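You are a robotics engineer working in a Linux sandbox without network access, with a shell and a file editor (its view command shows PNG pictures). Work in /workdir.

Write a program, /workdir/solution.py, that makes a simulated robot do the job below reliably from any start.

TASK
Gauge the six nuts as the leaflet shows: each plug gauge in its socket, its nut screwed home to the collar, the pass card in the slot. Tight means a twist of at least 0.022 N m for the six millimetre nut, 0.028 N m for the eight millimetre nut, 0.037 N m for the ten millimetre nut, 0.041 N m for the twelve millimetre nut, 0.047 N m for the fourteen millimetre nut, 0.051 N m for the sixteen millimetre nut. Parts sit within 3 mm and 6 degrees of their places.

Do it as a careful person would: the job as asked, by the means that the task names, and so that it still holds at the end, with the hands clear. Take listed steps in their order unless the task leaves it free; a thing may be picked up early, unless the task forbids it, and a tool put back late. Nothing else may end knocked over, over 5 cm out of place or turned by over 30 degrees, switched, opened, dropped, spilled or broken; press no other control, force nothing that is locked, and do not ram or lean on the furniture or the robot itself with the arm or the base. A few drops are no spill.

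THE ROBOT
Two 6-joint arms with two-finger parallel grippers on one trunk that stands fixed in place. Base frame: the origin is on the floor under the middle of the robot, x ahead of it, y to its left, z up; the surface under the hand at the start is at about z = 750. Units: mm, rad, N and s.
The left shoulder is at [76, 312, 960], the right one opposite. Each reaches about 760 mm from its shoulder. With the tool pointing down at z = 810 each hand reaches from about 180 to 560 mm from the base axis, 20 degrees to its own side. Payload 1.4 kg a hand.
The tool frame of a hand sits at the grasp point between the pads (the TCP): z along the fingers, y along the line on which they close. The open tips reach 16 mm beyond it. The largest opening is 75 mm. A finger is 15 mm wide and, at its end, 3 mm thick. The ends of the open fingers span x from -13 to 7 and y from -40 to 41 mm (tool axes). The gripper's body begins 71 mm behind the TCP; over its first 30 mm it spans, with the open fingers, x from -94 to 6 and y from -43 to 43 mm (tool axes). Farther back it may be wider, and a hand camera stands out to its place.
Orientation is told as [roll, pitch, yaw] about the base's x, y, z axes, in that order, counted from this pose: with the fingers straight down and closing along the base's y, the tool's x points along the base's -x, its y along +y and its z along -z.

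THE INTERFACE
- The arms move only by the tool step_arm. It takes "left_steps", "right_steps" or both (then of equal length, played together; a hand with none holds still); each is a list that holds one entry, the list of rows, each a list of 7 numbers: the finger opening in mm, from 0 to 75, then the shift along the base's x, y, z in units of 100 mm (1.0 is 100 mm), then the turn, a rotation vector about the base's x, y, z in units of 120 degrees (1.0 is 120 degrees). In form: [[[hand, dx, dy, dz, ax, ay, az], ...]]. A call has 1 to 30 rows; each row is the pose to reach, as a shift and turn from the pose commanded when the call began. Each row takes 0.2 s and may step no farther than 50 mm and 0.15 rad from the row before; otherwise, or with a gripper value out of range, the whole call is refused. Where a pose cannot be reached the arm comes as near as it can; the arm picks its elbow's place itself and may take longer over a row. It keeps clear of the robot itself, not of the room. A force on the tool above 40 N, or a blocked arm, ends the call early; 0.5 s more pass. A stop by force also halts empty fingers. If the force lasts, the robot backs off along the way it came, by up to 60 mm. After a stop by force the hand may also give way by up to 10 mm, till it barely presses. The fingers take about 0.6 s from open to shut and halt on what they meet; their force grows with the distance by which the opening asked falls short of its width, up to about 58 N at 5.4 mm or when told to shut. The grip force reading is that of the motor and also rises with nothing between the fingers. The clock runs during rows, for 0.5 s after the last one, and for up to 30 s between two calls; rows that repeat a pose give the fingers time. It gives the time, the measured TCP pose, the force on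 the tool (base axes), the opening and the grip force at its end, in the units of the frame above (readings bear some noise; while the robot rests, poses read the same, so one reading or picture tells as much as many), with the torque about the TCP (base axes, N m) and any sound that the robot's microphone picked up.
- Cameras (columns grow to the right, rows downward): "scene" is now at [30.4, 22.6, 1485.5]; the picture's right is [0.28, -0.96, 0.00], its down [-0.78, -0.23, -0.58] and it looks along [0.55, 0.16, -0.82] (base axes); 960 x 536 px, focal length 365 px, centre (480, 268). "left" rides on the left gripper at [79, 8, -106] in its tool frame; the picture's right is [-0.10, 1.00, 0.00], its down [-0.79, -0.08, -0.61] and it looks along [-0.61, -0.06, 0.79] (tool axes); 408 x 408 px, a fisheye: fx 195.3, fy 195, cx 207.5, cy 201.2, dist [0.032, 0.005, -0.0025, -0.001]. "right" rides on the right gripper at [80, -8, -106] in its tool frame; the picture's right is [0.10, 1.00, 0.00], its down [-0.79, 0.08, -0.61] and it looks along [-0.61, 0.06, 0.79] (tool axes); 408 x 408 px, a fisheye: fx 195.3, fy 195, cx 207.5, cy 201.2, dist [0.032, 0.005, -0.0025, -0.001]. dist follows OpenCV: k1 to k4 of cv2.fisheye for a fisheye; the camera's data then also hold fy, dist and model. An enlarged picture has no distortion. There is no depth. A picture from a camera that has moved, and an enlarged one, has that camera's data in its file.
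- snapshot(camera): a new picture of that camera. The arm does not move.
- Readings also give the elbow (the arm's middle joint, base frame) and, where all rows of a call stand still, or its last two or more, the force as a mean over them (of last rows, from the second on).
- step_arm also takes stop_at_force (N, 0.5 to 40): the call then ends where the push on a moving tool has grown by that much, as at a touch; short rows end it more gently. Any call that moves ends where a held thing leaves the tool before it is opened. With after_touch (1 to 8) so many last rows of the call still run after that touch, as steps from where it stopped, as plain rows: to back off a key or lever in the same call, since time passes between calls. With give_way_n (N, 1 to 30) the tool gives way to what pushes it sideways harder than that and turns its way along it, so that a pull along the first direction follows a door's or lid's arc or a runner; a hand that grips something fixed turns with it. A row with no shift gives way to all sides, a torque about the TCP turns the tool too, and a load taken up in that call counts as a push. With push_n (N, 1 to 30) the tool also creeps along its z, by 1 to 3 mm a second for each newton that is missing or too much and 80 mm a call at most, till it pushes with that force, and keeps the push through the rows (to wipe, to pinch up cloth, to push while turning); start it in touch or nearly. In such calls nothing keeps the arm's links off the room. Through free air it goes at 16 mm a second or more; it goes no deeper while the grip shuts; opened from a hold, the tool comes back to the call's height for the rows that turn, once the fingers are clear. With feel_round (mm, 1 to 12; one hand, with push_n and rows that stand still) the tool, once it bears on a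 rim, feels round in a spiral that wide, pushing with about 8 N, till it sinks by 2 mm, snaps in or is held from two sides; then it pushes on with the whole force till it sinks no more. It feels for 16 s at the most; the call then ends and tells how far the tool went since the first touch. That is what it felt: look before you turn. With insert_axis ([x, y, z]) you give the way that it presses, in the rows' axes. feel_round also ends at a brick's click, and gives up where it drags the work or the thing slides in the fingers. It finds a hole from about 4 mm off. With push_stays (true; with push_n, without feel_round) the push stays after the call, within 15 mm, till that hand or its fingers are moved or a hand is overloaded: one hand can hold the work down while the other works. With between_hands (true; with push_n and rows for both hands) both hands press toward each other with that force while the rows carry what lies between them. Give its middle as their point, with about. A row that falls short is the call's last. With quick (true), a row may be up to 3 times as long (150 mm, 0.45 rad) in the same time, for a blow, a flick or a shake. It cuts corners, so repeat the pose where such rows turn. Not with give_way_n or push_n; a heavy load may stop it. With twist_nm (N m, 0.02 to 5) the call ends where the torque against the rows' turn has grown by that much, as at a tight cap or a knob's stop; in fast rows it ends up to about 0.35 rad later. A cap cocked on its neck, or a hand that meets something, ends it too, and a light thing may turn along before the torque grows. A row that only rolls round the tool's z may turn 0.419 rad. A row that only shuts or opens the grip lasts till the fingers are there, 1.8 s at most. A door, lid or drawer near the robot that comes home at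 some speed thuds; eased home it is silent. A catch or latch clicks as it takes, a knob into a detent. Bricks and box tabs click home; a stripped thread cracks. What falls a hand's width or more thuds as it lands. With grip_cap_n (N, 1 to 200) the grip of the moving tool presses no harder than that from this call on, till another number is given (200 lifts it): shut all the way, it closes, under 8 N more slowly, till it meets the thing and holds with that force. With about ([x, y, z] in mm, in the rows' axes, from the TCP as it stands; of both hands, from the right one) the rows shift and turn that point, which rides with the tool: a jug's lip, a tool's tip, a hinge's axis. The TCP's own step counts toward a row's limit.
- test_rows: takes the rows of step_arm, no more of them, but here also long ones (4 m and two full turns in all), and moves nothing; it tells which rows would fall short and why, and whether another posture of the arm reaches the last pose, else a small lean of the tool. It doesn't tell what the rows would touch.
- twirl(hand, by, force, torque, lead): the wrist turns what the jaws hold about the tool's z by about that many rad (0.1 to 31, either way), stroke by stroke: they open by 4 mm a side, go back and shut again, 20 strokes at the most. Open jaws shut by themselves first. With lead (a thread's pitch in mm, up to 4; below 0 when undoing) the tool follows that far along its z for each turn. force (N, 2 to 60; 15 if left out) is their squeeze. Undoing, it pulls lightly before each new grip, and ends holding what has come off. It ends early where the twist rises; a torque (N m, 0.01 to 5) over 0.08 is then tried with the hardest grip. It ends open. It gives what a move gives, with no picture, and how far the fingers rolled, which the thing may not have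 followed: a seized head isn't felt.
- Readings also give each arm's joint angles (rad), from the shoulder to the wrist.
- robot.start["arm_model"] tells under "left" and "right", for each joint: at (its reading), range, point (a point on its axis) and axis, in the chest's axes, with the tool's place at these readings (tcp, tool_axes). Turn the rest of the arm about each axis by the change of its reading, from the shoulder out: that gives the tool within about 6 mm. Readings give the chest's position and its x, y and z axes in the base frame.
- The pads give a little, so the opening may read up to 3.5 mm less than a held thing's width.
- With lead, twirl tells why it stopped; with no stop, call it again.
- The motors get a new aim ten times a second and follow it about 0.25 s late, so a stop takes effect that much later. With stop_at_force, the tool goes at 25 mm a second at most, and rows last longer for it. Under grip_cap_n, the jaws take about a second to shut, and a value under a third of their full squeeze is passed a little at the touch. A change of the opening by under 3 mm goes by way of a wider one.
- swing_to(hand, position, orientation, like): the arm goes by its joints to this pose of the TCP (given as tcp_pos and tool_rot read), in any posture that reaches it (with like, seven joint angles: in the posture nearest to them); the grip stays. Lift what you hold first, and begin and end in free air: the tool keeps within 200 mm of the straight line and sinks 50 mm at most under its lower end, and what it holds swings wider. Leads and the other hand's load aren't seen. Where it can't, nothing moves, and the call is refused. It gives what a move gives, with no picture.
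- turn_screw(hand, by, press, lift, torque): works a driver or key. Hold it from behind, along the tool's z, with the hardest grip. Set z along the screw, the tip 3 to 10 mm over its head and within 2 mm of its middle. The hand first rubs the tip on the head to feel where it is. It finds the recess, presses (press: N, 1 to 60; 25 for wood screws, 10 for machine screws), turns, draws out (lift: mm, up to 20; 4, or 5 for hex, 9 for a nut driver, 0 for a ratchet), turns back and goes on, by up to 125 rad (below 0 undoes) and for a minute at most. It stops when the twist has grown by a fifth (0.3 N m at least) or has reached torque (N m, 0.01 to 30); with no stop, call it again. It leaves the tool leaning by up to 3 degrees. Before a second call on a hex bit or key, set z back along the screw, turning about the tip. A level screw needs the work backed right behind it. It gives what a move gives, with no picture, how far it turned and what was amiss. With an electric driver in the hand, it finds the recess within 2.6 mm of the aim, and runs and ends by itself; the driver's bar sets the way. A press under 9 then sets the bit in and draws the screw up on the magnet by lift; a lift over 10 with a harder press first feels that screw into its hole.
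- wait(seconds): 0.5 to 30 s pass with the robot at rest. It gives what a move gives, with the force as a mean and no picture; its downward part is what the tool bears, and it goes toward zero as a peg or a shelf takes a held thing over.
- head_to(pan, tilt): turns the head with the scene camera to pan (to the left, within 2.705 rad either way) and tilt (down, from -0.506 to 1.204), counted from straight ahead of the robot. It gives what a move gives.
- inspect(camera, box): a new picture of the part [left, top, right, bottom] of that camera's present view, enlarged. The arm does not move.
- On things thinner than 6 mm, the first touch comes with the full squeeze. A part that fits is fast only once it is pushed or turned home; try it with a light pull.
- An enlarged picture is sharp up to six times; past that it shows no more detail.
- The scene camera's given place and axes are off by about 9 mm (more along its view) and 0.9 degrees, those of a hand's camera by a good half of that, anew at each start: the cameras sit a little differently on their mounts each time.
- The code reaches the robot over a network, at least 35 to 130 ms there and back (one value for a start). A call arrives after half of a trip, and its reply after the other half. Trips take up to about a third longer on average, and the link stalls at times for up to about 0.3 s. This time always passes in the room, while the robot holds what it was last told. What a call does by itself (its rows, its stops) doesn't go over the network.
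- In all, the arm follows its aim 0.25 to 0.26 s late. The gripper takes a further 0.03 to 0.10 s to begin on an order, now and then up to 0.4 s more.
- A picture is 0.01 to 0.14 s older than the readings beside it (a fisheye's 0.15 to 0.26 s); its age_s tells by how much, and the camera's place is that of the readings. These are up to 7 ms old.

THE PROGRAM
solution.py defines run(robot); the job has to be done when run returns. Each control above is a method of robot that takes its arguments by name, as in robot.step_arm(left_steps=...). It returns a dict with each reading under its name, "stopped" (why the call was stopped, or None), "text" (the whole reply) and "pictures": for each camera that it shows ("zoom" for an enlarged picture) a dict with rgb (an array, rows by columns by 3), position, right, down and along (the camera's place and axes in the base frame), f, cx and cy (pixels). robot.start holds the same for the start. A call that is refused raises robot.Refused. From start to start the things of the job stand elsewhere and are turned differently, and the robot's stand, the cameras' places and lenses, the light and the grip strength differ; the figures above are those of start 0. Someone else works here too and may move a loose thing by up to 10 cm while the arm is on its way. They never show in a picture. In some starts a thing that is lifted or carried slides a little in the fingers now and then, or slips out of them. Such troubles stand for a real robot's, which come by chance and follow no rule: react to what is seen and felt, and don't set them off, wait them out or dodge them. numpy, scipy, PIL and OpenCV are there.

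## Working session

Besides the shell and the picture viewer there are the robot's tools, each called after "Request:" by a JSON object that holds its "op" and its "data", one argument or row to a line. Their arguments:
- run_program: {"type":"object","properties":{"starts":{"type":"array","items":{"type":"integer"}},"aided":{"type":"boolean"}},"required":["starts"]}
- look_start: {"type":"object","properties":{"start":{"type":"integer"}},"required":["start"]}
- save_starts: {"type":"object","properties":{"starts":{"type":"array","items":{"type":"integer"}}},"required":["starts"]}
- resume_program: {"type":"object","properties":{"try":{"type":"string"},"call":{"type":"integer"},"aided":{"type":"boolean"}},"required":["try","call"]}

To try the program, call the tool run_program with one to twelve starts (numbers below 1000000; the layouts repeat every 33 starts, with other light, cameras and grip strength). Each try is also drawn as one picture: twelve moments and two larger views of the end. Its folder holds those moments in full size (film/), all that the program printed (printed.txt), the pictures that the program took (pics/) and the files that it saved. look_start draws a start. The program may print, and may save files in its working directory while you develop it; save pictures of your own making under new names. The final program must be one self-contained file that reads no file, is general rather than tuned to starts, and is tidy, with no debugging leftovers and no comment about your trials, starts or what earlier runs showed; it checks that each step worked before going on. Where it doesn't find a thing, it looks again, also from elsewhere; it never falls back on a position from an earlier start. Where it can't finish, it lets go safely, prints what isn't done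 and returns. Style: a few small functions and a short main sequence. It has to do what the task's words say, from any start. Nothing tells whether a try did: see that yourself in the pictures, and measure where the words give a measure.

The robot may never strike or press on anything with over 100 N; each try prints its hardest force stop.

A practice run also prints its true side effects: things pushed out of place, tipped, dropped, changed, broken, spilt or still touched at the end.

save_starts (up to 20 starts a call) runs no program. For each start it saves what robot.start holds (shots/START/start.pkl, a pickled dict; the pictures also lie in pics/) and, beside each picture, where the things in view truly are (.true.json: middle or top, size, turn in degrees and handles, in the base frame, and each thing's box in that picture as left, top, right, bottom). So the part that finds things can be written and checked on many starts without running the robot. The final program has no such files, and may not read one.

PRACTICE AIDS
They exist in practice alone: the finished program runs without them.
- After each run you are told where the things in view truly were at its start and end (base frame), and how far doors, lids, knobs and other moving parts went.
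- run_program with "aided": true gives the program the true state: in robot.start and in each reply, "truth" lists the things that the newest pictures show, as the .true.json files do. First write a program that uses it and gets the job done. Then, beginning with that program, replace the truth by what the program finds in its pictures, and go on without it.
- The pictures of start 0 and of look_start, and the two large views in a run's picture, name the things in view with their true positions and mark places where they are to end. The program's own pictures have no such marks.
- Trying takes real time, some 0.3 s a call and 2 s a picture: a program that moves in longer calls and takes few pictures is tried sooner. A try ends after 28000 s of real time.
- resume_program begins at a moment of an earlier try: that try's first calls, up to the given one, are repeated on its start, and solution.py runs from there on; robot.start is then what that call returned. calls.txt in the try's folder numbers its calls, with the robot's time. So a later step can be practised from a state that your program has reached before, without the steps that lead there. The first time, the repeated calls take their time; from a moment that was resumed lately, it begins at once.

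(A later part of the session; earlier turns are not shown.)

Request:
{"op": "run_program", "data": {
  "starts": [297,298,299,300,302,303,306,307,310,313,314,332],
  "aided": true
}}

```text
start 297: the program ran to its end; ended at 1572 s after 1142 calls; force stops 0; side effects: none; picture: runs/034_start297/film.png
truly, at the start (base frame, mm): white plug gauge middle [509.0, 216.0, 793.0], turned -70.0 degrees; yellow plug gauge middle [406.0, 179.0, 794.0], turned -70.0 degrees; red plug gauge middle [458.0, 197.0, 795.0], turned -70.0 degrees; green plug gauge middle [490.0, 269.0, 795.0], turned -70.0 degrees; blue plug gauge middle [387.0, 231.0, 796.0], turned -70.0 degrees; purple plug gauge middle [439.0, 250.0, 796.0], turned -70.0 degrees; green pass card middle [347.0, 187.0, 787.0], turned -70.0 degrees; six millimetre nut middle [450.0, -294.0, 762.0], turned 41.0 degrees; eight millimetre nut middle [506.0, -230.0, 765.0], turned -105.0 degrees; ten millimetre nut middle [538.0, -240.0, 768.0], turned -87.0 degrees; twelve millimetre nut middle [429.0, -246.0, 771.0], turned -87.0 degrees; fourteen millimetre nut middle [494.0, -280.0, 774.0], turned -77.0 degrees; sixteen millimetre nut middle [541.0, -292.0, 777.0], turned -87.0 degrees; wooden gauge holder middle [425.0, 215.0, 763.0], turned -70.0 degrees; first off tray middle [485.0, -269.0, 758.0], turned -87.0 degrees
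truly, at the end (base frame, mm): white plug gauge middle [466.0, 90.0, 795.0], turned -91.0 degrees; yellow plug gauge middle [466.0, 35.0, 795.0], turned -90.0 degrees; red plug gauge middle [466.0, -20.0, 796.0], turned -90.0 degrees; green plug gauge middle [526.0, 90.0, 796.0], turned -90.0 degrees; blue plug gauge middle [526.0, 35.0, 797.0], turned 90.0 degrees; purple plug gauge middle [526.0, -20.0, 797.0], turned -90.0 degrees; green pass card middle [345.0, 187.0, 787.0], turned -70.0 degrees; six millimetre nut middle [466.0, 90.0, 840.0], turned 76.0 degrees; eight millimetre nut middle [466.0, 35.0, 844.0], turned 120.0 degrees; ten millimetre nut middle [466.0, -20.0, 849.0], turned -120.0 degrees; twelve millimetre nut middle [526.0, 90.0, 853.0], turned -104.0 degrees; fourteen millimetre nut middle [526.0, 35.0, 857.0], turned -60.0 degrees; sixteen millimetre nut middle [526.0, -20.0, 860.0], turned 1.0 degrees; small open cardboard box middle [503.0, -543.0, 867.0], turned 90.0 degrees; wooden gauge holder middle [424.0, 215.0, 763.0], turned -70.0 degrees; first off tray middle [485.0, -270.0, 758.0], turned -87.0 degrees
102 Mishap: DROPPED M14 gauge
632 Mishap: DROPPED M16 nut
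779 Mishap: the M6 nut is not where it was
880 Mishap: DROPPED M8 nut
missing []
calls 1142 real 2719

start 298: the program ran to its end; ended at 1410 s after 1014 calls; force stops 0; side effects: none; picture: runs/034_start298/film.png
truly, at the start (base frame, mm): white plug gauge middle [471.0, 26.0, 793.0], turned -75.0 degrees; yellow plug gauge middle [365.0, -3.0, 794.0], turned -75.0 degrees; red plug gauge middle [418.0, 11.0, 795.0], turned -75.0 degrees; green plug gauge middle [457.0, 80.0, 795.0], turned -75.0 degrees; blue plug gauge middle [350.0, 51.0, 796.0], turned -75.0 degrees; purple plug gauge middle [404.0, 66.0, 796.0], turned -75.0 degrees; green pass card middle [307.0, 11.0, 787.0], turned -75.0 degrees; six millimetre nut middle [356.0, -481.0, 762.0], turned -135.0 degrees; eight millimetre nut middle [403.0, -368.0, 765.0], turned -177.0 degrees; ten millimetre nut middle [452.0, -361.0, 768.0], turned 85.0 degrees; twelve millimetre nut middle [342.0, -411.0, 771.0], turned -64.0 degrees; fourteen millimetre nut middle [414.0, -434.0, 774.0], turned -64.0 degrees; sixteen millimetre nut middle [460.0, -409.0, 777.0], turned 33.0 degrees; first off tray middle [403.0, -410.0, 758.0], turned -64.0 degrees; small open cardboard box middle [503.0, -693.0, 867.0], turned 90.0 degrees; wooden gauge holder middle [387.0, 32.0, 763.0], turned -75.0 degrees
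truly, at the end (base frame, mm): white plug gauge middle [466.0, -60.0, 795.0], turned -90.0 degrees; yellow plug gauge middle [466.0, -115.0, 795.0], turned 90.0 degrees; red plug gauge middle [466.0, -170.0, 796.0], turned -90.0 degrees; green plug gauge middle [526.0, -60.0, 796.0], turned -92.0 degrees; blue plug gauge middle [526.0, -115.0, 797.0], turned -91.0 degrees; purple plug gauge middle [526.0, -170.0, 797.0], turned -91.0 degrees; green pass card middle [307.0, 11.0, 787.0], turned -75.0 degrees; six millimetre nut middle [466.0, -60.0, 840.0], turned -119.0 degrees; eight millimetre nut middle [466.0, -115.0, 844.0], turned -119.0 degrees; ten millimetre nut middle [466.0, -170.0, 849.0], turned 45.0 degrees; twelve millimetre nut middle [526.0, -60.0, 853.0], turned -60.0 degrees; fourteen millimetre nut middle [526.0, -115.0, 857.0], turned -74.0 degrees; sixteen millimetre nut middle [526.0, -170.0, 860.0], turned -45.0 degrees; first off tray middle [402.0, -411.0, 758.0], turned -64.0 degrees; small open cardboard box middle [503.0, -693.0, 867.0], turned 90.0 degrees
253 Mishap: DROPPED M8 gauge
507 Mishap: DROPPED M12 nut
650 Mishap: DROPPED M16 nut
missing []
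calls 1014 real 2370

start 299: the program ran to its end; ended at 1244 s after 932 calls; force stops 0; side effects: none; picture: runs/034_start299/film.png
truly, at the start (base frame, mm): white plug gauge middle [561.0, 125.0, 793.0], turned -87.0 degrees; yellow plug gauge middle [451.0, 118.0, 794.0], turned -87.0 degrees; red plug gauge middle [506.0, 122.0, 795.0], turned -87.0 degrees; green plug gauge middle [558.0, 181.0, 795.0], turned -87.0 degrees; blue plug gauge middle [448.0, 174.0, 796.0], turned -87.0 degrees; purple plug gauge middle [503.0, 178.0, 796.0], turned -87.0 degrees; green pass card middle [398.0, 143.0, 787.0], turned -87.0 degrees; six millimetre nut middle [317.0, -388.0, 762.0], turned 162.0 degrees; eight millimetre nut middle [392.0, -322.0, 765.0], turned 109.0 degrees; ten millimetre nut middle [442.0, -298.0, 768.0], turned 38.0 degrees; twelve millimetre nut middle [323.0, -340.0, 771.0], turned 149.0 degrees; fourteen millimetre nut middle [351.0, -378.0, 774.0], turned -95.0 degrees; sixteen millimetre nut middle [434.0, -343.0, 777.0], turned -77.0 degrees; first off tray middle [374.0, -330.0, 758.0], turned -77.0 degrees; wooden gauge holder middle [480.0, 148.0, 763.0], turned -87.0 degrees; leaflet middle [717.0, -179.0, 883.0], turned -90.0 degrees
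truly, at the end (base frame, mm): white plug gauge middle [466.0, -10.0, 795.0], turned -90.0 degrees; yellow plug gauge middle [466.0, -65.0, 795.0], turned -90.0 degrees; red plug gauge middle [466.0, -120.0, 796.0], turned 150.0 degrees; green plug gauge middle [526.0, -10.0, 796.0], turned -91.0 degrees; blue plug gauge middle [526.0, -65.0, 797.0], turned -90.0 degrees; purple plug gauge middle [526.0, -120.0, 797.0], turned -31.0 degrees; green pass card middle [398.0, 143.0, 787.0], turned -87.0 degrees; six millimetre nut middle [350.0, -88.0, 755.0], turned 90.0 degrees; eight millimetre nut middle [466.0, -65.0, 844.0], turned 122.0 degrees; ten millimetre nut middle [466.0, -120.0, 849.0], turned 1.0 degrees; twelve millimetre nut middle [526.0, -10.0, 853.0], turned -179.0 degrees; fourteen millimetre nut middle [526.0, -65.0, 857.0], turned -119.0 degrees; sixteen millimetre nut middle [526.0, -120.0, 860.0], turned -59.0 degrees; first off tray middle [374.0, -331.0, 758.0], turned -77.0 degrees; small open cardboard box middle [503.0, -643.0, 867.0], turned 90.0 degrees
221 Mishap: DROPPED M10 gauge
537 Mishap: DROPPED M14 nut
752 Mishap: DROPPED M6 nut
missing []
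calls 932 real 2113

start 300: the program ran to its end; ended at 1287 s after 829 calls; force stops 0; side effects: none; picture: runs/034_start300/film.png
truly, at the start (base frame, mm): white plug gauge middle [520.0, 124.0, 793.0], turned -77.0 degrees; yellow plug gauge middle [413.0, 99.0, 794.0], turned -77.0 degrees; red plug gauge middle [467.0, 111.0, 795.0], turned -77.0 degrees; green plug gauge middle [507.0, 178.0, 795.0], turned -77.0 degrees; blue plug gauge middle [400.0, 153.0, 796.0], turned -77.0 degrees; purple plug gauge middle [454.0, 166.0, 796.0], turned -77.0 degrees; green pass card middle [356.0, 114.0, 787.0], turned -77.0 degrees; six millimetre nut middle [318.0, -448.0, 762.0], turned -78.0 degrees; eight millimetre nut middle [361.0, -386.0, 765.0], turned -78.0 degrees; ten millimetre nut middle [432.0, -365.0, 768.0], turned -105.0 degrees; twelve millimetre nut middle [307.0, -398.0, 771.0], turned -78.0 degrees; fourteen millimetre nut middle [372.0, -437.0, 774.0], turned -78.0 degrees; sixteen millimetre nut middle [426.0, -426.0, 777.0], turned -78.0 degrees; first off tray middle [367.0, -412.0, 758.0], turned -78.0 degrees; leaflet middle [636.0, -216.0, 883.0], turned -91.0 degrees; wooden gauge holder middle [436.0, 133.0, 763.0], turned -77.0 degrees
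truly, at the end (base frame, mm): white plug gauge middle [416.0, -60.0, 795.0], turned -90.0 degrees; yellow plug gauge middle [416.0, -115.0, 795.0], turned -91.0 degrees; red plug gauge middle [416.0, -170.0, 796.0], turned -90.0 degrees; green plug gauge middle [392.0, 50.0, 758.0], turned 104.0 degrees; blue plug gauge middle [476.0, -115.0, 797.0], turned -90.0 degrees; purple plug gauge middle [476.0, -170.0, 797.0], turned -30.0 degrees; green pass card middle [356.0, 114.0, 787.0], turned -77.0 degrees; six millimetre nut middle [416.0, -60.0, 840.0], turned -59.0 degrees; eight millimetre nut middle [416.0, -115.0, 844.0], turned -60.0 degrees; ten millimetre nut middle [457.0, -149.0, 791.0], turned 136.0 degrees; twelve millimetre nut middle [307.0, -398.0, 771.0], turned -78.0 degrees; fourteen millimetre nut middle [476.0, -115.0, 857.0], turned -60.0 degrees; sixteen millimetre nut middle [476.0, -170.0, 860.0], turned -60.0 degrees; first off tray middle [367.0, -412.0, 758.0], turned -78.0 degrees; small open cardboard box middle [453.0, -693.0, 867.0], turned 90.0 degrees
162 Mishap: DROPPED M12 gauge
174 Mishap: there is no room to move the M12 gauge
234 Mishap: there is no room to move the M12 gauge
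249 Mishap: there is no room to move the M12 gauge
310 Mishap: there is no room to move the M12 gauge
324 Mishap: there is no room to move the M12 gauge
382 Mishap: there is no room to move the M12 gauge
399 Mishap: there is no room to move the M12 gauge
406 Mishap: there is no room to move the M12 gauge
413 Mishap: there is no room to move the M12 gauge
421 Mishap: there is no room to move the M12 gauge
428 Mishap: there is no room to move the M12 gauge
428 STOP gave up at the M12 gauge
558 Mishap: DROPPED M6 nut
713 Mishap: DROPPED M10 nut
736 Mishap: the M10 nut is not where it was
753 Mishap: there is no room to move the M10 nut
771 Mishap: the M10 nut is not where it was
787 Mishap: there is no room to move the M10 nut
820 Mishap: the M10 nut is not where it was
820 STOP gave up at the M10 nut
missing ['M12 gauge', 'M10 nut', 'M12 nut']
calls 829 real 2594

start 302: the program ran to its end; ended at 1547 s after 1067 calls; force stops 0; side effects: none; picture: runs/034_start302/film.png
truly, at the start (base frame, mm): white plug gauge middle [547.0, 146.0, 793.0], turned -67.0 degrees; yellow plug gauge middle [445.0, 103.0, 794.0], turned -67.0 degrees; red plug gauge middle [496.0, 124.0, 795.0], turned -67.0 degrees; green plug gauge middle [525.0, 197.0, 795.0], turned -67.0 degrees; blue plug gauge middle [424.0, 155.0, 796.0], turned -67.0 degrees; purple plug gauge middle [474.0, 176.0, 796.0], turned -67.0 degrees; green pass card middle [387.0, 109.0, 787.0], turned -67.0 degrees; six millimetre nut middle [455.0, -305.0, 762.0], turned -100.0 degrees; eight millimetre nut middle [503.0, -270.0, 765.0], turned -98.0 degrees; ten millimetre nut middle [533.0, -267.0, 768.0], turned -9.0 degrees; twelve millimetre nut middle [450.0, -250.0,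 771.0], turned 27.0 degrees; fourteen millimetre nut middle [509.0, -314.0, 774.0], turned -100.0 degrees; sixteen millimetre nut middle [564.0, -324.0, 777.0], turned -100.0 degrees; small open cardboard box middle [553.0, -593.0, 867.0], turned 90.0 degrees; first off tray middle [514.0, -289.0, 758.0], turned -100.0 degrees; wooden gauge holder middle [462.0, 140.0, 763.0], turned -67.0 degrees
truly, at the end (base frame, mm): white plug gauge middle [516.0, 41.0, 795.0], turned -90.0 degrees; yellow plug gauge middle [516.0, -15.0, 795.0], turned -90.0 degrees; red plug gauge middle [516.0, -70.0, 796.0], turned -150.0 degrees; green plug gauge middle [576.0, 41.0, 796.0], turned -90.0 degrees; blue plug gauge middle [576.0, -15.0, 797.0], turned -90.0 degrees; purple plug gauge middle [576.0, -70.0, 797.0], turned -30.0 degrees; green pass card middle [386.0, 109.0, 787.0], turned -67.0 degrees; six millimetre nut middle [516.0, 41.0, 840.0], turned -119.0 degrees; eight millimetre nut middle [516.0, -15.0, 844.0], turned -120.0 degrees; ten millimetre nut middle [516.0, -70.0, 849.0], turned 0.0 degrees; twelve millimetre nut middle [576.0, 41.0, 853.0], turned 60.0 degrees; fourteen millimetre nut middle [576.0, -15.0, 857.0], turned -60.0 degrees; sixteen millimetre nut middle [576.0, -70.0, 860.0], turned -59.0 degrees; small open cardboard box middle [553.0, -593.0, 867.0], turned 90.0 degrees; first off tray middle [514.0, -289.0, 758.0], turned -100.0 degrees
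202 Mishap: DROPPED M10 gauge
453 Mishap: DROPPED M12 nut
742 Mishap: DROPPED M6 nut
missing []
calls 1067 real 2625

start 303: the program ran to its end; ended at 1592 s after 1059 calls; force stops 0; side effects: none; picture: runs/034_start303/film.png
truly, at the start (base frame, mm): white plug gauge middle [551.0, 44.0, 793.0], turned -101.0 degrees; yellow plug gauge middle [443.0, 65.0, 794.0], turned -101.0 degrees; red plug gauge middle [497.0, 54.0, 795.0], turned -101.0 degrees; green plug gauge middle [562.0, 99.0, 795.0], turned -101.0 degrees; blue plug gauge middle [454.0, 120.0, 796.0], turned -101.0 degrees; purple plug gauge middle [508.0, 109.0, 796.0], turned -101.0 degrees; green pass card middle [397.0, 102.0, 787.0], turned -101.0 degrees; six millimetre nut middle [438.0, -411.0, 762.0], turned 105.0 degrees; eight millimetre nut middle [518.0, -382.0, 765.0], turned -126.0 degrees; ten millimetre nut middle [563.0, -415.0, 768.0], turned -126.0 degrees; twelve millimetre nut middle [446.0, -359.0, 771.0], turned -61.0 degrees; fourteen millimetre nut middle [488.0, -424.0, 774.0], turned -126.0 degrees; sixteen millimetre nut middle [532.0, -457.0, 777.0], turned -126.0 degrees; first off tray middle [503.0, -403.0, 758.0], turned -126.0 degrees; small open cardboard box middle [553.0, -693.0, 867.0], turned 90.0 degrees; wooden gauge holder middle [478.0, 86.0, 763.0], turned -101.0 degrees
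truly, at the end (base frame, mm): white plug gauge middle [516.0, -60.0, 795.0], turned 150.0 degrees; yellow plug gauge middle [516.0, -115.0, 795.0], turned -91.0 degrees; red plug gauge middle [516.0, -170.0, 796.0], turned -91.0 degrees; green plug gauge middle [576.0, -60.0, 796.0], turned -90.0 degrees; blue plug gauge middle [576.0, -115.0, 797.0], turned -150.0 degrees; purple plug gauge middle [576.0, -170.0, 797.0], turned -90.0 degrees; green pass card middle [397.0, 102.0, 787.0], turned -101.0 degrees; six millimetre nut middle [516.0, -60.0, 840.0], turned 60.0 degrees; eight millimetre nut middle [516.0, -115.0, 844.0], turned 105.0 degrees; ten millimetre nut middle [516.0, -170.0, 849.0], turned -76.0 degrees; twelve millimetre nut middle [576.0, -60.0, 853.0], turned -61.0 degrees; fourteen millimetre nut middle [576.0, -115.0, 857.0], turned -136.0 degrees; sixteen millimetre nut middle [571.0, -443.0, 765.0], turned -40.0 degrees; first off tray middle [505.0, -405.0, 758.0], turned -126.0 degrees
315 Mishap: DROPPED M6 gauge
656 Mishap: DROPPED M16 nut
668 Mishap: there is no room to move the M16 nut
739 Mishap: there is no room to move the M16 nut
751 Mishap: there is no room to move the M16 nut
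782 Mishap: DROPPED M8 nut
926 Mishap: there is no room to move the M16 nut
937 Mishap: there is no room to move the M16 nut
1009 Mishap: there is no room to move the M16 nut
1023 Mishap: there is no room to move the M16 nut
1029 Mishap: there is no room to move the M16 nut
1039 Mishap: there is no room to move the M16 nut
1049 Mishap: there is no room to move the M16 nut
1059 Mishap: there is no room to move the M16 nut
1059 STOP gave up at the M16 nut
missing ['M16 nut']
calls 1059 real 2941

start 306: the program ran to its end; ended at 1708 s after 1206 calls; force stops 0; side effects: none; picture: runs/034_start306/film.png
truly, at the start (base frame, mm): white plug gauge middle [594.0, 161.0, 793.0], turned -120.0 degrees; yellow plug gauge middle [499.0, 216.0, 794.0], turned -120.0 degrees; red plug gauge middle [547.0, 189.0, 795.0], turned -120.0 degrees; green plug gauge middle [622.0, 209.0, 795.0], turned -120.0 degrees; blue plug gauge middle [527.0, 265.0, 796.0], turned -120.0 degrees; purple plug gauge middle [575.0, 237.0, 796.0], turned -120.0 degrees; green pass card middle [468.0, 267.0, 787.0], turned -120.0 degrees; six millimetre nut middle [420.0, -234.0, 762.0], turned -100.0 degrees; eight millimetre nut middle [483.0, -193.0, 765.0], turned -100.0 degrees; ten millimetre nut middle [537.0, -203.0, 768.0], turned -100.0 degrees; twelve millimetre nut middle [416.0, -181.0, 771.0], turned 129.0 degrees; fourteen millimetre nut middle [474.0, -244.0, 774.0], turned -100.0 degrees; sixteen millimetre nut middle [544.0, -249.0, 777.0], turned 18.0 degrees; small open cardboard box middle [553.0, -543.0, 867.0], turned 90.0 degrees; first off tray middle [478.0, -219.0, 758.0], turned -100.0 degrees
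truly, at the end (base frame, mm): white plug gauge middle [516.0, 90.0, 795.0], turned -150.0 degrees; yellow plug gauge middle [516.0, 35.0, 795.0], turned -151.0 degrees; red plug gauge middle [516.0, -20.0, 796.0], turned -150.0 degrees; green plug gauge middle [576.0, 90.0, 796.0], turned -151.0 degrees; blue plug gauge middle [576.0, 35.0, 797.0], turned -150.0 degrees; purple plug gauge middle [576.0, -20.0, 797.0], turned 150.0 degrees; green pass card middle [468.0, 267.0, 787.0], turned -120.0 degrees; six millimetre nut middle [516.0, 90.0, 840.0], turned -103.0 degrees; eight millimetre nut middle [516.0, 35.0, 844.0], turned -180.0 degrees; ten millimetre nut middle [516.0, -20.0, 849.0], turned -119.0 degrees; twelve millimetre nut middle [576.0, 90.0, 853.0], turned 121.0 degrees; fourteen millimetre nut middle [576.0, 35.0, 857.0], turned -59.0 degrees; sixteen millimetre nut middle [576.0, -20.0, 860.0], turned -59.0 degrees; small open cardboard box middle [553.0, -543.0, 867.0], turned 90.0 degrees
47 Mishap: DROPPED M16 gauge
134 Mishap: the M16 gauge has slipped out
606 Mishap: DROPPED M16 nut
773 Mishap: the right arm fell short (stopped in row 8 (right hand): the held thing left the tool; the commanded pose is now the measured one)
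930 Mishap: DROPPED M8 nut
944 Mishap: there is no room to move the M8 nut
1013 Mishap: there is no room to move the M8 nut
missing []
calls 1206 real 3049

start 307: the program ran to its end; ended at 1230 s after 867 calls; force stops 0; side effects: none; picture: runs/034_start307/film.png
truly, at the start (base frame, mm): white plug gauge middle [513.0, 31.0, 793.0], turned -104.0 degrees; yellow plug gauge middle [406.0, 58.0, 794.0], turned -104.0 degrees; red plug gauge middle [460.0, 44.0, 795.0], turned -104.0 degrees; green plug gauge middle [527.0, 85.0, 795.0], turned -104.0 degrees; blue plug gauge middle [420.0, 112.0, 796.0], turned -104.0 degrees; purple plug gauge middle [474.0, 99.0, 796.0], turned -104.0 degrees; green pass card middle [363.0, 98.0, 787.0], turned -104.0 degrees; eight millimetre nut middle [561.0, -353.0, 765.0], turned 166.0 degrees; ten millimetre nut middle [589.0, -368.0, 768.0], turned -100.0 degrees; twelve millimetre nut middle [486.0, -365.0, 771.0], turned -86.0 degrees; fourteen millimetre nut middle [530.0, -395.0, 774.0], turned 72.0 degrees; sixteen millimetre nut middle [579.0, -419.0, 777.0], turned -100.0 degrees; small open cardboard box middle [553.0, -693.0, 867.0], turned 90.0 degrees; first off tray middle [530.0, -383.0, 758.0], turned -100.0 degrees; wooden gauge holder middle [442.0, 78.0, 763.0], turned -104.0 degrees
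truly, at the end (base frame, mm): white plug gauge middle [516.0, -60.0, 795.0], turned -90.0 degrees; yellow plug gauge middle [516.0, -115.0, 795.0], turned 90.0 degrees; red plug gauge middle [516.0, -170.0, 796.0], turned -92.0 degrees; green plug gauge middle [576.0, -60.0, 796.0], turned 150.0 degrees; blue plug gauge middle [576.0, -115.0, 797.0], turned -150.0 degrees; purple plug gauge middle [576.0, -170.0, 797.0], turned -90.0 degrees; green pass card middle [363.0, 98.0, 787.0], turned -104.0 degrees; six millimetre nut middle [543.0, -428.0, 758.0], turned -19.0 degrees; eight millimetre nut middle [516.0, -115.0, 844.0], turned -179.0 degrees; ten millimetre nut middle [516.0, -170.0, 849.0], turned -135.0 degrees; twelve millimetre nut middle [576.0, -60.0, 853.0], turned -60.0 degrees; fourteen millimetre nut middle [763.0, -255.0, 773.0], turned 89.0 degrees; sixteen millimetre nut middle [576.0, -170.0, 860.0], turned -74.0 degrees; first off tray middle [530.0, -384.0, 758.0], turned -100.0 degrees; small open cardboard box middle [553.0, -693.0, 867.0], turned 90.0 degrees
265 Mishap: DROPPED M8 gauge
522 Mishap: DROPPED M14 nut
537 Mishap: there is no room to move the M14 nut
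605 Mishap: the M14 nut was not found
618 Mishap: the M14 nut was not found
648 Mishap: DROPPED M6 nut
663 Mishap: there is no room to move the M14 nut
672 Mishap: there is no room to move the M14 nut
735 Mishap: there is no room to move the M14 nut
748 Mishap: there is no room to move the M14 nut
817 Mishap: the M14 nut was not found
830 Mishap: there is no room to move the M14 nut
839 Mishap: the M14 nut was not found
848 Mishap: the M14 nut was not found
857 Mishap: there is no room to move the M14 nut
867 Mishap: there is no room to move the M14 nut
867 STOP gave up at the M14 nut
missing ['M14 nut']
calls 867 real 2509

start 310: the program ran to its end; ended at 1295 s after 988 calls; force stops 0; side effects: none; picture: runs/034_start310/film.png
truly, at the start (base frame, mm): white plug gauge middle [518.0, 252.0, 793.0], turned -60.0 degrees; yellow plug gauge middle [423.0, 197.0, 794.0], turned -60.0 degrees; red plug gauge middle [471.0, 224.0, 795.0], turned -60.0 degrees; green plug gauge middle [490.0, 301.0, 795.0], turned -60.0 degrees; blue plug gauge middle [395.0, 245.0, 796.0], turned -60.0 degrees; purple plug gauge middle [442.0, 273.0, 796.0], turned -60.0 degrees; green pass card middle [364.0, 194.0, 787.0], turned -60.0 degrees; six millimetre nut middle [410.0, -240.0, 762.0], turned -112.0 degrees; eight millimetre nut middle [496.0, -241.0, 765.0], turned -150.0 degrees; ten millimetre nut middle [531.0, -233.0, 768.0], turned -112.0 degrees; twelve millimetre nut middle [430.0, -191.0, 771.0], turned -112.0 degrees; fourteen millimetre nut middle [445.0, -253.0, 774.0], turned 170.0 degrees; sixteen millimetre nut middle [501.0, -289.0, 777.0], turned 141.0 degrees; small open cardboard box middle [503.0, -543.0, 867.0],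 turned 90.0 degrees; wooden gauge holder middle [435.0, 236.0, 763.0], turned -60.0 degrees; first off tray middle [471.0, -236.0, 758.0], turned -112.0 degrees
truly, at the end (base frame, mm): white plug gauge middle [466.0, 90.0, 795.0], turned -90.0 degrees; yellow plug gauge middle [466.0, 35.0, 795.0], turned -90.0 degrees; red plug gauge middle [466.0, -20.0, 796.0], turned -90.0 degrees; green plug gauge middle [526.0, 90.0, 796.0], turned -91.0 degrees; blue plug gauge middle [526.0, 35.0, 797.0], turned -90.0 degrees; purple plug gauge middle [526.0, -20.0, 797.0], turned -90.0 degrees; green pass card middle [364.0, 194.0, 787.0], turned -60.0 degrees; six millimetre nut middle [466.0, 90.0, 840.0], turned -179.0 degrees; eight millimetre nut middle [466.0, 35.0, 844.0], turned -165.0 degrees; ten millimetre nut middle [466.0, -20.0, 849.0], turned -121.0 degrees; twelve millimetre nut middle [526.0, 90.0, 853.0], turned -118.0 degrees; fourteen millimetre nut middle [526.0, 35.0, 857.0], turned -179.0 degrees; sixteen millimetre nut middle [526.0, -20.0, 860.0], turned 120.0 degrees; small open cardboard box middle [503.0, -543.0, 867.0], turned 90.0 degrees; wooden gauge holder middle [435.0, 236.0, 763.0], turned -60.0 degrees; first off tray middle [471.0, -236.0, 758.0], turned -112.0 degrees
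296 Mishap: DROPPED M6 gauge
437 Mishap: DROPPED M12 nut
648 Mishap: DROPPED M6 nut
669 Mishap: the M6 nut is not where it was
missing []
calls 988 real 2280

start 313: the program ran to its end; ended at 1896 s after 1394 calls; force stops 0; side effects: none; picture: runs/034_start313/film.png
truly, at the start (base frame, mm): white plug gauge middle [541.0, 127.0, 793.0], turned -107.0 degrees; yellow plug gauge middle [436.0, 159.0, 794.0], turned -107.0 degrees; red plug gauge middle [488.0, 143.0, 795.0], turned -107.0 degrees; green plug gauge middle [557.0, 181.0, 795.0], turned -107.0 degrees; blue plug gauge middle [452.0, 213.0, 796.0], turned -107.0 degrees; purple plug gauge middle [505.0, 197.0, 796.0], turned -107.0 degrees; green pass card middle [394.0, 201.0, 787.0], turned -107.0 degrees; six millimetre nut middle [375.0, -368.0, 762.0], turned 13.0 degrees; eight millimetre nut middle [420.0, -321.0, 765.0], turned -82.0 degrees; ten millimetre nut middle [492.0, -312.0, 768.0], turned 8.0 degrees; twelve millimetre nut middle [380.0, -318.0, 771.0], turned 64.0 degrees; fourteen millimetre nut middle [418.0, -388.0, 774.0], turned -27.0 degrees; sixteen millimetre nut middle [482.0, -364.0, 777.0], turned -82.0 degrees; first off tray middle [423.0, -347.0, 758.0], turned -82.0 degrees; wooden gauge holder middle [473.0, 177.0, 763.0], turned -107.0 degrees
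truly, at the end (base frame, mm): white plug gauge middle [516.0, -10.0, 795.0], turned -90.0 degrees; yellow plug gauge middle [516.0, -65.0, 795.0], turned -92.0 degrees; red plug gauge middle [516.0, -120.0, 796.0], turned -150.0 degrees; green plug gauge middle [576.0, -10.0, 796.0], turned -90.0 degrees; blue plug gauge middle [576.0, -65.0, 797.0], turned -90.0 degrees; purple plug gauge middle [576.0, -120.0, 797.0], turned -149.0 degrees; green pass card middle [394.0, 201.0, 787.0], turned -107.0 degrees; six millimetre nut middle [516.0, -10.0, 840.0], turned 1.0 degrees; eight millimetre nut middle [516.0, -65.0, 844.0], turned -63.0 degrees; ten millimetre nut middle [516.0, -120.0, 849.0], turned -15.0 degrees; twelve millimetre nut middle [576.0, -10.0, 853.0], turned 121.0 degrees; fourteen millimetre nut middle [576.0, -65.0, 857.0], turned 180.0 degrees; sixteen millimetre nut middle [576.0, -120.0, 860.0], turned -61.0 degrees; first off tray middle [424.0, -347.0, 758.0], turned -82.0 degrees; small open cardboard box middle [553.0, -643.0, 867.0], turned 90.0 degrees
128 Mishap: DROPPED M14 gauge
389 Mishap: the M10 gauge is not where it was
685 Mishap: DROPPED M14 nut
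1075 Mishap: DROPPED M8 nut
missing []
calls 1394 real 3238

start 314: the program ran to its end; ended at 1414 s after 1065 calls; force stops 0; side effects: none; picture: runs/034_start314/film.png
truly, at the start (base frame, mm): white plug gauge middle [573.0, 78.0, 793.0], turned -123.0 degrees; yellow plug gauge middle [481.0, 139.0, 794.0], turned -123.0 degrees; red plug gauge middle [527.0, 109.0, 795.0], turned -123.0 degrees; green plug gauge middle [604.0, 125.0, 795.0], turned -123.0 degrees; blue plug gauge middle [512.0, 186.0, 796.0], turned -123.0 degrees; purple plug gauge middle [558.0, 155.0, 796.0], turned -123.0 degrees; green pass card middle [453.0, 191.0, 787.0], turned -123.0 degrees; six millimetre nut middle [458.0, -402.0, 762.0], turned 20.0 degrees; eight millimetre nut middle [484.0, -349.0, 765.0], turned -33.0 degrees; ten millimetre nut middle [533.0, -290.0, 768.0], turned -57.0 degrees; twelve millimetre nut middle [441.0, -351.0, 771.0], turned -57.0 degrees; fourteen millimetre nut middle [509.0, -385.0, 774.0], turned -168.0 degrees; sixteen millimetre nut middle [572.0, -328.0, 777.0], turned -95.0 degrees; small open cardboard box middle [553.0, -643.0, 867.0], turned 90.0 degrees; first off tray middle [501.0, -342.0, 758.0], turned -57.0 degrees; wooden gauge holder middle [522.0, 146.0, 763.0], turned -123.0 degrees
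truly, at the end (base frame, mm): white plug gauge middle [516.0, -10.0, 795.0], turned -150.0 degrees; yellow plug gauge middle [516.0, -65.0, 795.0], turned -151.0 degrees; red plug gauge middle [516.0, -120.0, 796.0], turned -150.0 degrees; green plug gauge middle [576.0, -10.0, 796.0], turned 90.0 degrees; blue plug gauge middle [576.0, -65.0, 797.0], turned -150.0 degrees; purple plug gauge middle [576.0, -120.0, 797.0], turned 150.0 degrees; green pass card middle [453.0, 191.0, 787.0], turned -123.0 degrees; six millimetre nut middle [516.0, -10.0, 840.0], turned 1.0 degrees; eight millimetre nut middle [516.0, -65.0, 844.0], turned -2.0 degrees; ten millimetre nut middle [516.0, -120.0, 849.0], turned 46.0 degrees; twelve millimetre nut middle [576.0, -10.0, 853.0], turned -60.0 degrees; fourteen millimetre nut middle [576.0, -65.0, 857.0], turned -119.0 degrees; sixteen millimetre nut middle [576.0, -120.0, 860.0], turned -120.0 degrees; small open cardboard box middle [553.0, -643.0, 867.0], turned 90.0 degrees; first off tray middle [501.0, -341.0, 758.0], turned -57.0 degrees
166 Mishap: DROPPED M12 gauge
585 Mishap: DROPPED M12 nut
928 Mishap: DROPPED M10 nut
missing []
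calls 1065 real 2364

start 332: the program ran to its end; ended at 1316 s after 987 calls; force stops 0; side effects: fo nut10 on the floor; picture: runs/034_start332/film.png
truly, at the start (base frame, mm): white plug gauge middle [561.0, 125.0, 793.0], turned -87.0 degrees; yellow plug gauge middle [451.0, 119.0, 794.0], turned -87.0 degrees; red plug gauge middle [506.0, 122.0, 795.0], turned -87.0 degrees; green plug gauge middle [558.0, 181.0, 795.0], turned -87.0 degrees; blue plug gauge middle [448.0, 175.0, 796.0], turned -87.0 degrees; purple plug gauge middle [503.0, 178.0, 796.0], turned -87.0 degrees; green pass card middle [398.0, 144.0, 787.0], turned -87.0 degrees; six millimetre nut middle [317.0, -388.0, 762.0], turned 162.0 degrees; eight millimetre nut middle [392.0, -322.0, 765.0], turned 109.0 degrees; ten millimetre nut middle [442.0, -298.0, 768.0], turned 38.0 degrees; twelve millimetre nut middle [323.0, -339.0, 771.0], turned 149.0 degrees; fourteen millimetre nut middle [352.0, -378.0, 774.0], turned -95.0 degrees; sixteen millimetre nut middle [434.0, -343.0, 777.0], turned -77.0 degrees; first off tray middle [374.0, -330.0, 758.0], turned -77.0 degrees; wooden gauge holder middle [480.0, 148.0, 763.0], turned -87.0 degrees; leaflet middle [717.0, -179.0, 883.0], turned -90.0 degrees
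truly, at the end (base frame, mm): white plug gauge middle [466.0, -10.0, 795.0], turned -90.0 degrees; yellow plug gauge middle [466.0, -65.0, 795.0], turned -90.0 degrees; red plug gauge middle [466.0, -120.0, 796.0], turned 89.0 degrees; green plug gauge middle [526.0, -10.0, 796.0], turned -90.0 degrees; blue plug gauge middle [526.0, -65.0, 797.0], turned -90.0 degrees; purple plug gauge middle [526.0, -120.0, 797.0], turned -31.0 degrees; green pass card middle [398.0, 144.0, 787.0], turned -87.0 degrees; six millimetre nut middle [466.0, -10.0, 840.0], turned -180.0 degrees; eight millimetre nut middle [466.0, -65.0, 844.0], turned 121.0 degrees; ten millimetre nut middle [619.0, 183.0, 8.0], turned 104.0 degrees; twelve millimetre nut middle [526.0, -10.0, 853.0], turned -119.0 degrees; fourteen millimetre nut middle [526.0, -65.0, 857.0], turned -60.0 degrees; sixteen millimetre nut middle [526.0, -120.0, 860.0], turned -60.0 degrees; first off tray middle [374.0, -330.0, 758.0], turned -77.0 degrees; small open cardboard box middle [503.0, -643.0, 867.0], turned 90.0 degrees
248 Mishap: DROPPED M10 gauge
506 Mishap: DROPPED M12 nut
763 Mishap: the M6 nut is not where it was
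914 Mishap: DROPPED M10 nut
928 Mishap: the M10 nut was not found
943 Mishap: the M10 nut is not where it was
963 Mishap: the M10 nut is not where it was
977 Mishap: there is no room to move the M10 nut
987 Mishap: there is no room to move the M10 nut
987 STOP gave up at the M10 nut
missing ['M10 nut']
calls 987 real 2380
```

```bash
cat /tmp/w/seek6.out; cd /workdir/runs; for s in 299:752:775 307:648:665; do IFS=: read a b c <<<$s; echo == $a; awk -v b=$b -v c=$c '$1>=b && $1<=c' 034_start$a/dbg.txt | grep -v "review.*gauge\|review.*card\|WITHDRAW" | cut -c1-200; done
```

```text
good 34 of 41 found 34 q [0.75 0.77 0.77 0.81 0.82 0.84 0.84 0.85] t 14.5
  18 M8 gauge q0.76 err 16 px 12 tilt 107/90
  22 M10 gauge q0.89 err 13 px 2 tilt 16/15
  40 M10 gauge q0.85 err 7 px 0 tilt 90/90
  48 M14 gauge q0.67 err 20 px 22 tilt 90/90
  52 M12 gauge q0.79 err 30 px 20 tilt 77/115
  57 M16 gauge q0.86 err 19 px 1 tilt 25/26
  58 M16 gauge q0.82 err 19 px 1 tilt 24/26
good 24 of 24 found 23 q [0.59 0.8  0.81 0.81 0.84 0.85 0.85 0.86] t 15.1
  45 M12 nut q0.59 err 1 px 1 tilt 0/0
== 299
752 Mishap: DROPPED M6 nut
754   grip (30.0,) gap 30.0 [0.3 -0.0 -0.2 -0.0 -0.1 -0.1]
755   rise 0 [1.3 0.5 0.6 0.3 -0.1 0.3] gap 30.0
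763   SEEK M6 nut [309.0 -399.7] q0.90 [302.2 -379.9 757.7] tilt 84 true [310.0, -369.0, 758.0] yaw -152.0 tilt 90 13s
763    review fixture  [483.3 -103.2 766.0] tilt 0 
763    review holder  [477.2 134.7 763.0] tilt 0 
763    review tray  [366.9 -342.5 758.0] tilt 0 true [374.0, -330.0, 758.0] yaw -77.0 tilt 0
763    review M6 nut FALLEN [302.2 -379.9 757.7] tilt 84 true [310.0, -369.0, 758.0] yaw -152.0 tilt 90
763    review M8 nut  [401.3 -309.6 765.0] tilt 0 true [408.0, -297.0, 765.0] yaw 107.0 tilt 0
763    review M10 nut  [435.5 -310.7 768.0] tilt 0 true [442.0, -298.0, 768.0] yaw 38.0 tilt 0
763    review M12 nut  [522.0 -23.6 853.2] tilt 0 true [526.0, -10.0, 853.0] yaw -179.0 tilt 0
763    review M14 nut  [520.8 -78.5 857.6] tilt 0 true [526.0, -65.0, 857.0] yaw -119.0 tilt 0
763    review M16 nut  [520.8 -133.5 860.5] tilt 1 true [526.0, -120.0, 860.0] yaw -59.0 tilt 0
764 PLAN M6 nut right lean 105 h 15 calls 1 t 1007.1 target up 0.0 down 0.94
769   sight r tray [-2.0 1.6 -1.1 -0.2 0.6 0.0] q1.00 n206
769     REFIT_FALLEN M6 nut q0.79 [1.1 0.4 0.3 0.3 -6.5 0.4] [302.0 -380.2 758.0] tilt 90 true [310.0, -369.0, 758.0] yaw -152.0 tilt 90
770   settle 1 [1.0 0.2 1.4 0.2 -0.3 0.1] trim [-1.3 0.9 -4.3 -1.5 3.6 0.8]
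773   sight r None [0.0 0.0 0.0 -0.0 -0.0 -0.0] None
773     refit M6 nut q0.84 [-2.0 0.4 -0.5 0.2 0.1 -0.0] at [300.6 -380.3 756.4] true [310.0, -369.0, 758.0] yaw -152.0 tilt 90
775   settle 1 [0.4 -0.1 0.7 0.1 -0.3 -0.2] trim [0.5 1.0 2.9 -3.0 0.6 0.3]
== 307
648 Mishap: DROPPED M6 nut
650   grip (30.2,) gap 30.1 [-0.1 0.2 0.3 0.1 0.1 0.0]
651   rise 7 [0.6 1.4 0.8 0.0 -0.1 0.1] gap 30.1
663   SEEK M14 nut [543.9 -107.8] q0.61 [689.3 -70.3 761.1] tilt 88 true [763.0, -255.0, 773.0] yaw 89.0 tilt 8 13s
663    review fixture  [527.5 -132.4 766.0] tilt 0 
663    review holder  [433.0 85.9 763.0] tilt 0 
663    review tray  [520.1 -374.6 758.0] tilt 0 true [530.0, -384.0, 758.0] yaw -100.0 tilt 0
663    review M6 nut  [504.6 -52.0 839.5] tilt 1 true [543.0, -428.0, 758.0] yaw -19.0 tilt 90
663    review M8 nut  [551.4 -344.7 765.0] tilt 0 true [561.0, -354.0, 765.0] yaw 166.0 tilt 0
663    review M10 nut  [579.6 -358.8 768.0] tilt 0 true [589.0, -368.0, 768.0] yaw -100.0 tilt 0
663    review M12 nut  [565.1 -52.7 853.3] tilt 0 true [576.0, -60.0, 853.0] yaw -60.0 tilt 0
663    review M14 nut  [496.3 -158.8 771.0] tilt 0 true [763.0, -255.0, 773.0] yaw 89.0 tilt 8
663    review M16 nut  [565.0 -162.2 860.6] tilt 0 true [576.0, -170.0, 860.0] yaw -74.0 tilt 0
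663 done M6 nut
663 Mishap: there is no room to move the M14 nut
```

```bash
cd /workdir/runs; for s in 297:765:800 332:750:785 313:375:405 310:648:690; do IFS=: read a b c <<<$s; echo == $a; awk -v b=$b -v c=$c '$1>=b && $1<=c' 034_start$a/dbg.txt | grep -v "review.*card\|WITHDRAW\|settle\|review.*gauge" | cut -c1-190; done
```

```text
== 297
766   sight r fixture [-0.1 0.3 0.0 0.0 0.0 0.0] q0.91 n303
766     refit M16 gauge q0.85 [0.0 -0.1 0.0 0.2 0.0 -0.4] at [517.8 -20.7 796.9] true [526.0, -20.0, 797.0] yaw -90.0 tilt 0
766     refit M16 gauge q0.86 [0.1 -0.1 0.0 0.2 0.0 4.5] at [517.9 -20.7 796.9] true [526.0, -20.0, 797.0] yaw -90.0 tilt 0
766     refit M16 gauge q0.85 [0.0 -0.0 0.0 0.2 0.0 -5.2] at [517.8 -20.7 796.9] true [526.0, -20.0, 797.0] yaw -90.0 tilt 0
766     refit M16 nut q0.84 [0.4 0.1 0.8 -0.0 -0.0 0.8] at [517.9 -20.5 860.5] true [526.0, -20.0, 860.0] yaw 1.0 tilt 180
766   THREAD_LEFT 11.56
768   rise 25 [1.3 1.5 -0.4 0.5 -0.6 0.1] gap 33.8
768 done M16 nut
769 PLAN M6 nut right lean 36 h 21 calls 1 t 1047.9 target up 1.0 down 0.81
773   sight r tray [-0.5 -0.2 0.8 -0.1 0.3 0.0] q0.98 n282
773     REFIT_FALLEN M6 nut q0.62 [0.0 -0.0 -0.0 -0.0 0.0 0.7] [440.0 -293.9 762.0] tilt 0 true [450.0, -294.0, 762.0] yaw 41.0 tilt 0
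779   sight r None [0.1 -0.0 0.0 0.0 -0.0 0.0] None
779     refit M6 nut q0.13 [-4.9 -1.8 -5.4 -0.1 0.2 -0.6] at [434.9 -293.9 756.6] true [541.0, -301.0, 762.0] yaw 39.0 tilt 0
779 Mishap: the M6 nut is not where it was
781   grip (30.3,) gap 30.3 [-0.6 0.3 -0.3 0.1 0.2 0.1]
786   rise 40 [-0.1 0.1 -0.1 -0.1 -0.2 0.3] gap 30.3
793   SEEK M6 nut [434.9 -293.9] q0.78 [528.9 -300.6 763.6] tilt 16 true [541.0, -301.0, 762.0] yaw 39.0 tilt 0 13s
793    review fixture  [480.4 9.7 766.0] tilt 0 
793    review holder  [418.3 215.2 763.0] tilt 0 true [424.0, 215.0, 763.0] yaw -70.0 tilt 0
793    review tray  [475.1 -269.4 758.0] tilt 0 true [485.0, -269.0, 758.0] yaw -87.0 tilt 0
793    review M6 nut  [530.9 -302.1 762.0] tilt 0 true [541.0, -301.0, 762.0] yaw 39.0 tilt 0
793    review M8 nut  [496.6 -230.6 765.0] tilt 0 true [506.0, -230.0, 765.0] yaw -105.0 tilt 0
793    review M10 nut  [529.1 -241.2 768.0] tilt 0 true [538.0, -240.0, 768.0] yaw -87.0 tilt 0
793    review M12 nut  [518.6 89.5 852.1] tilt 0 true [526.0, 90.0, 853.0] yaw -104.0 tilt 0
793    review M14 nut  [518.5 34.7 857.3] tilt 0 true [526.0, 35.0, 857.0] yaw -60.0 tilt 0
793    review M16 nut  [517.9 -20.5 860.5] tilt 0 true [526.0, -20.0, 860.0] yaw 1.0 tilt 180
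794 PLAN M6 nut right lean 32 h 21 calls 1 t 1080.7 target up 1.0 down 0.85
798   sight r tray [0.2 0.2 -0.2 -0.1 -0.2 0.0] q1.00 n198
798     refit M6 nut q0.62 [0.1 -0.1 0.0 0.0 0.0 0.9] at [530.9 -302.2 762.0] true [541.0, -301.0, 762.0] yaw 39.0 tilt 0
== 332
750   sight r fixture [-0.3 0.1 0.2 0.0 0.0 -0.0] q0.99 n252
750     refit M16 gauge q0.88 [-0.1 -0.1 0.1 0.2 -0.2 -1.3] at [526.4 -116.7 796.9] true [526.0, -120.0, 797.0] yaw -31.0 tilt 0
750     refit M16 gauge q0.90 [-0.1 -0.1 0.1 0.2 -0.1 3.6] at [526.5 -116.7 796.9] true [526.0, -120.0, 797.0] yaw -31.0 tilt 0
750     refit M16 gauge q0.89 [-0.1 -0.0 0.0 0.2 -0.2 -6.2] at [526.4 -116.7 796.9] true [526.0, -120.0, 797.0] yaw -31.0 tilt 0
750     refit M16 nut q0.89 [-0.0 0.0 0.1 0.0 -0.0 0.3] at [526.1 -116.7 860.6] true [526.0, -120.0, 860.0] yaw -60.0 tilt 0
750   THREAD_LEFT 11.66
753   rise 25 [-0.1 0.5 4.9 0.3 -0.4 -0.1] gap 33.8
753 done M16 nut
754 PLAN M6 nut right lean 20 h 21 calls 1 t 983.6 target up 1.0 down 0.94
758   sight r tray [0.7 0.1 -1.7 0.3 -0.3 0.2] q0.98 n263
758     refit M6 nut q0.77 [-0.2 0.2 0.0 0.0 0.0 1.2] at [320.8 -387.7 762.0] true [317.0, -388.0, 762.0] yaw 162.0 tilt 0
763   sight r tray [0.2 0.2 0.7 -0.0 -0.1 -0.0] q1.00 n151
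763     refit M6 nut q0.26 [-0.4 -0.3 0.0 0.0 0.0 0.1] at [320.5 -387.4 762.0] true [355.0, -341.0, 762.0] yaw 162.0 tilt 0
763 Mishap: the M6 nut is not where it was
765   grip (29.6,) gap 29.6 [-0.0 0.0 -0.0 0.0 -0.0 -0.1]
770   rise 40 [0.2 0.1 -0.1 0.1 0.2 0.1] gap 29.6
776    review fixture  [488.2 -87.2 766.0] tilt 0 
776    review holder  [476.7 150.6 763.0] tilt 0 
776    review tray  [377.4 -329.3 758.0] tilt 0 true [374.0, -330.0, 758.0] yaw -77.0 tilt 0
776    review M6 nut  [358.2 -339.9 762.0] tilt 0 true [355.0, -341.0, 762.0] yaw 162.0 tilt 0
776    review M8 nut  [394.8 -320.9 765.0] tilt 0 true [392.0, -322.0, 765.0] yaw 109.0 tilt 0
776    review M10 nut  [445.3 -295.9 768.0] tilt 0 true [442.0, -298.0, 768.0] yaw 38.0 tilt 0
776    review M12 nut  [525.1 -6.5 853.3] tilt 0 true [526.0, -10.0, 853.0] yaw -119.0 tilt 180
776    review M14 nut  [525.3 -61.7 857.5] tilt 0 true [526.0, -65.0, 857.0] yaw -60.0 tilt 0
776    review M16 nut  [526.1 -116.7 860.6] tilt 0 true [526.0, -120.0, 860.0] yaw -60.0 tilt 0
777 PLAN M6 nut right lean 20 h 21 calls 1 t 1012.5 target up 1.0 down 0.94
781   sight r tray [-0.5 -2.3 -0.2 -0.5 0.0 0.2] q1.00 n297
781     refit M6 nut q0.74 [-0.0 -0.3 0.0 0.0 0.0 1.8] at [358.1 -340.2 762.0] true [355.0, -341.0, 762.0] yaw 162.0 tilt 0
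== 313
375   sight l fixture [-0.1 0.3 -0.3 -0.1 -0.0 -0.0] q0.84 n341
375     refit M12 gauge q0.83 [-0.1 -0.1 -0.3 0.4 -0.4 0.5] at [569.4 -13.9 796.1] true [576.0, -10.0, 796.0] yaw -90.0 tilt 0
375 done M12 gauge
378 PLAN M10 gauge right lean 40 h 52 calls 3 t 467.5 target up 1.0 down 0.77
383   sight r holder [-0.9 -0.0 0.0 0.1 0.3 0.1] q0.97 n358
383     refit M10 gauge q0.55 [0.4 -0.9 0.0 0.2 0.5 -1.7] at [484.9 140.5 794.7] true [488.0, 138.0, 795.0] yaw -117.0 tilt 10
389   sight r holder [-0.2 0.4 0.3 -0.0 0.0 -0.0] q0.91 n272
389     refit M10 gauge q0.46 [-0.4 0.4 0.0 1.4 -0.4 -3.6] at [485.1 139.7 794.7] true [488.0, 138.0, 795.0] yaw -117.0 tilt 10
389 Mishap: the M10 gauge is not where it was
391   grip (35.2,) gap 35.3 [-0.6 -0.7 -3.8 -0.1 0.1 -0.0]
396   rise 40 [-0.5 0.1 1.7 0.1 -0.0 0.0] gap 35.3
402    review fixture  [530.8 -93.2 766.0] tilt 0 
402    review holder  [468.5 174.3 763.0] tilt 0 
402    review tray  [413.0 -348.5 758.0] tilt 0 true [423.0, -347.0, 758.0] yaw -82.0 tilt 0
402    review M6 nut  [364.3 -369.1 762.0] tilt 0 true [375.0, -368.0, 762.0] yaw 13.0 tilt 0
402    review M8 nut  [409.5 -322.7 765.0] tilt 0 true [420.0, -321.0, 765.0] yaw -82.0 tilt 0
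402    review M10 nut  [481.7 -315.1 768.0] tilt 0 true [492.0, -312.0, 768.0] yaw 8.0 tilt 0
402    review M12 nut  [369.8 -318.9 771.0] tilt 0 true [380.0, -318.0, 771.0] yaw 64.0 tilt 0
402    review M14 nut  [407.5 -390.2 774.0] tilt 0 true [418.0, -388.0, 774.0] yaw -27.0 tilt 0
402    review M16 nut  [471.1 -367.1 777.0] tilt 0 true [482.0, -364.0, 777.0] yaw -82.0 tilt 0
403 PLAN M10 gauge right lean 40 h 52 calls 1 t 568.8 target up 1.0 down 0.76
== 310
648 Mishap: DROPPED M6 nut
650   grip (30.2,) gap 30.3 [0.4 -0.0 0.1 -0.0 -0.1 0.0]
651   rise 0 [0.5 0.3 2.2 0.1 -0.0 0.1] gap 30.3
658   SEEK M6 nut [410.7 -243.0] q0.88 [408.7 -216.5 758.0] tilt 90 true [408.0, -213.0, 758.0] yaw -171.0 tilt 90 11s
658    review fixture  [488.5 7.3 766.0] tilt 0 
658    review holder  [435.1 233.1 763.0] tilt 0 true [435.0, 236.0, 763.0] yaw -60.0 tilt 0
658    review tray  [471.3 -239.6 758.0] tilt 0 true [471.0, -236.0, 758.0] yaw -112.0 tilt 0
658    review M6 nut FALLEN [408.7 -216.5 758.0] tilt 90 true [408.0, -213.0, 758.0] yaw -171.0 tilt 90
658    review M8 nut  [496.5 -244.3 765.0] tilt 0 true [496.0, -241.0, 765.0] yaw -150.0 tilt 0
658    review M10 nut  [532.3 -236.3 768.0] tilt 0 true [531.0, -233.0, 768.0] yaw -112.0 tilt 0
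658    review M12 nut  [526.3 86.1 853.1] tilt 0 true [526.0, 90.0, 853.0] yaw -118.0 tilt 0
658    review M14 nut  [525.6 32.2 857.5] tilt 1 true [526.0, 35.0, 857.0] yaw -179.0 tilt 0
658    review M16 nut  [526.2 -22.7 860.8] tilt 0 true [526.0, -20.0, 860.0] yaw 120.0 tilt 0
659 PLAN M6 nut left lean 45 h 15 calls 1 t 630.7 target up 1.0 down 0.71
664   sight l tray [-0.2 -0.1 -2.0 0.2 0.0 -0.0] q1.00 n267
664     REFIT_FALLEN M6 nut q0.70 [0.0 -0.0 0.0 -0.0 -0.0 0.0] [408.7 -216.5 758.0] tilt 90 true [408.0, -213.0, 758.0] yaw -171.0 tilt 90
669   sight l None [-0.1 -0.2 0.1 0.0 -0.1 0.0] None
669     refit M6 nut q0.24 [2.5 5.3 1.0 -0.3 -0.1 0.4] at [411.9 -215.0 762.9] true [458.0, -224.0, 758.0] yaw -161.0 tilt 90
669 Mishap: the M6 nut is not where it was
671   grip (30.1,) gap 29.9 [-0.1 0.4 -1.7 -0.1 -0.1 0.0]
676   rise 40 [-0.5 -0.1 -0.5 0.1 0.0 -0.1] gap 29.9
684   SEEK M6 nut [411.9 -215.0] q0.90 [457.9 -227.1 758.0] tilt 90 true [458.0, -224.0, 758.0] yaw -161.0 tilt 90 13s
684    review fixture  [488.5 7.3 766.0] tilt 0 
684    review holder  [434.4 233.4 763.0] tilt 0 true [435.0, 236.0, 763.0] yaw -60.0 tilt 0
684    review tray  [470.3 -238.9 758.0] tilt 0 true [471.0, -236.0, 758.0] yaw -112.0 tilt 0
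684    review M6 nut FALLEN [457.9 -227.1 758.0] tilt 90 true [458.0, -224.0, 758.0] yaw -161.0 tilt 90
684    review M8 nut  [495.6 -243.8 765.0] tilt 0 true [496.0, -241.0, 765.0] yaw -150.0 tilt 0
684    review M10 nut  [531.3 -235.7 768.0] tilt 0 true [531.0, -233.0, 768.0] yaw -112.0 tilt 0
684    review M12 nut  [526.3 86.1 853.1] tilt 0 true [526.0, 90.0, 853.0] yaw -118.0 tilt 0
684    review M14 nut  [525.6 32.2 857.5] tilt 1 true [526.0, 35.0, 857.0] yaw -179.0 tilt 0
684    review M16 nut  [526.2 -22.7 860.8] tilt 0 true [526.0, -20.0, 860.0] yaw 120.0 tilt 0
685 PLAN M8 nut right lean 28 h 21 calls 1 t 790.5 target up 1.0 down 0.88
689   sight r tray [0.5 1.1 -0.8 -0.0 -0.2 0.0] q1.00 n262
689     refit M8 nut q0.80 [-0.3 -0.1 0.0 0.0 0.0 -1.4] at [495.4 -244.0 765.0] true [496.0, -241.0, 765.0] yaw -150.0 tilt 0
```

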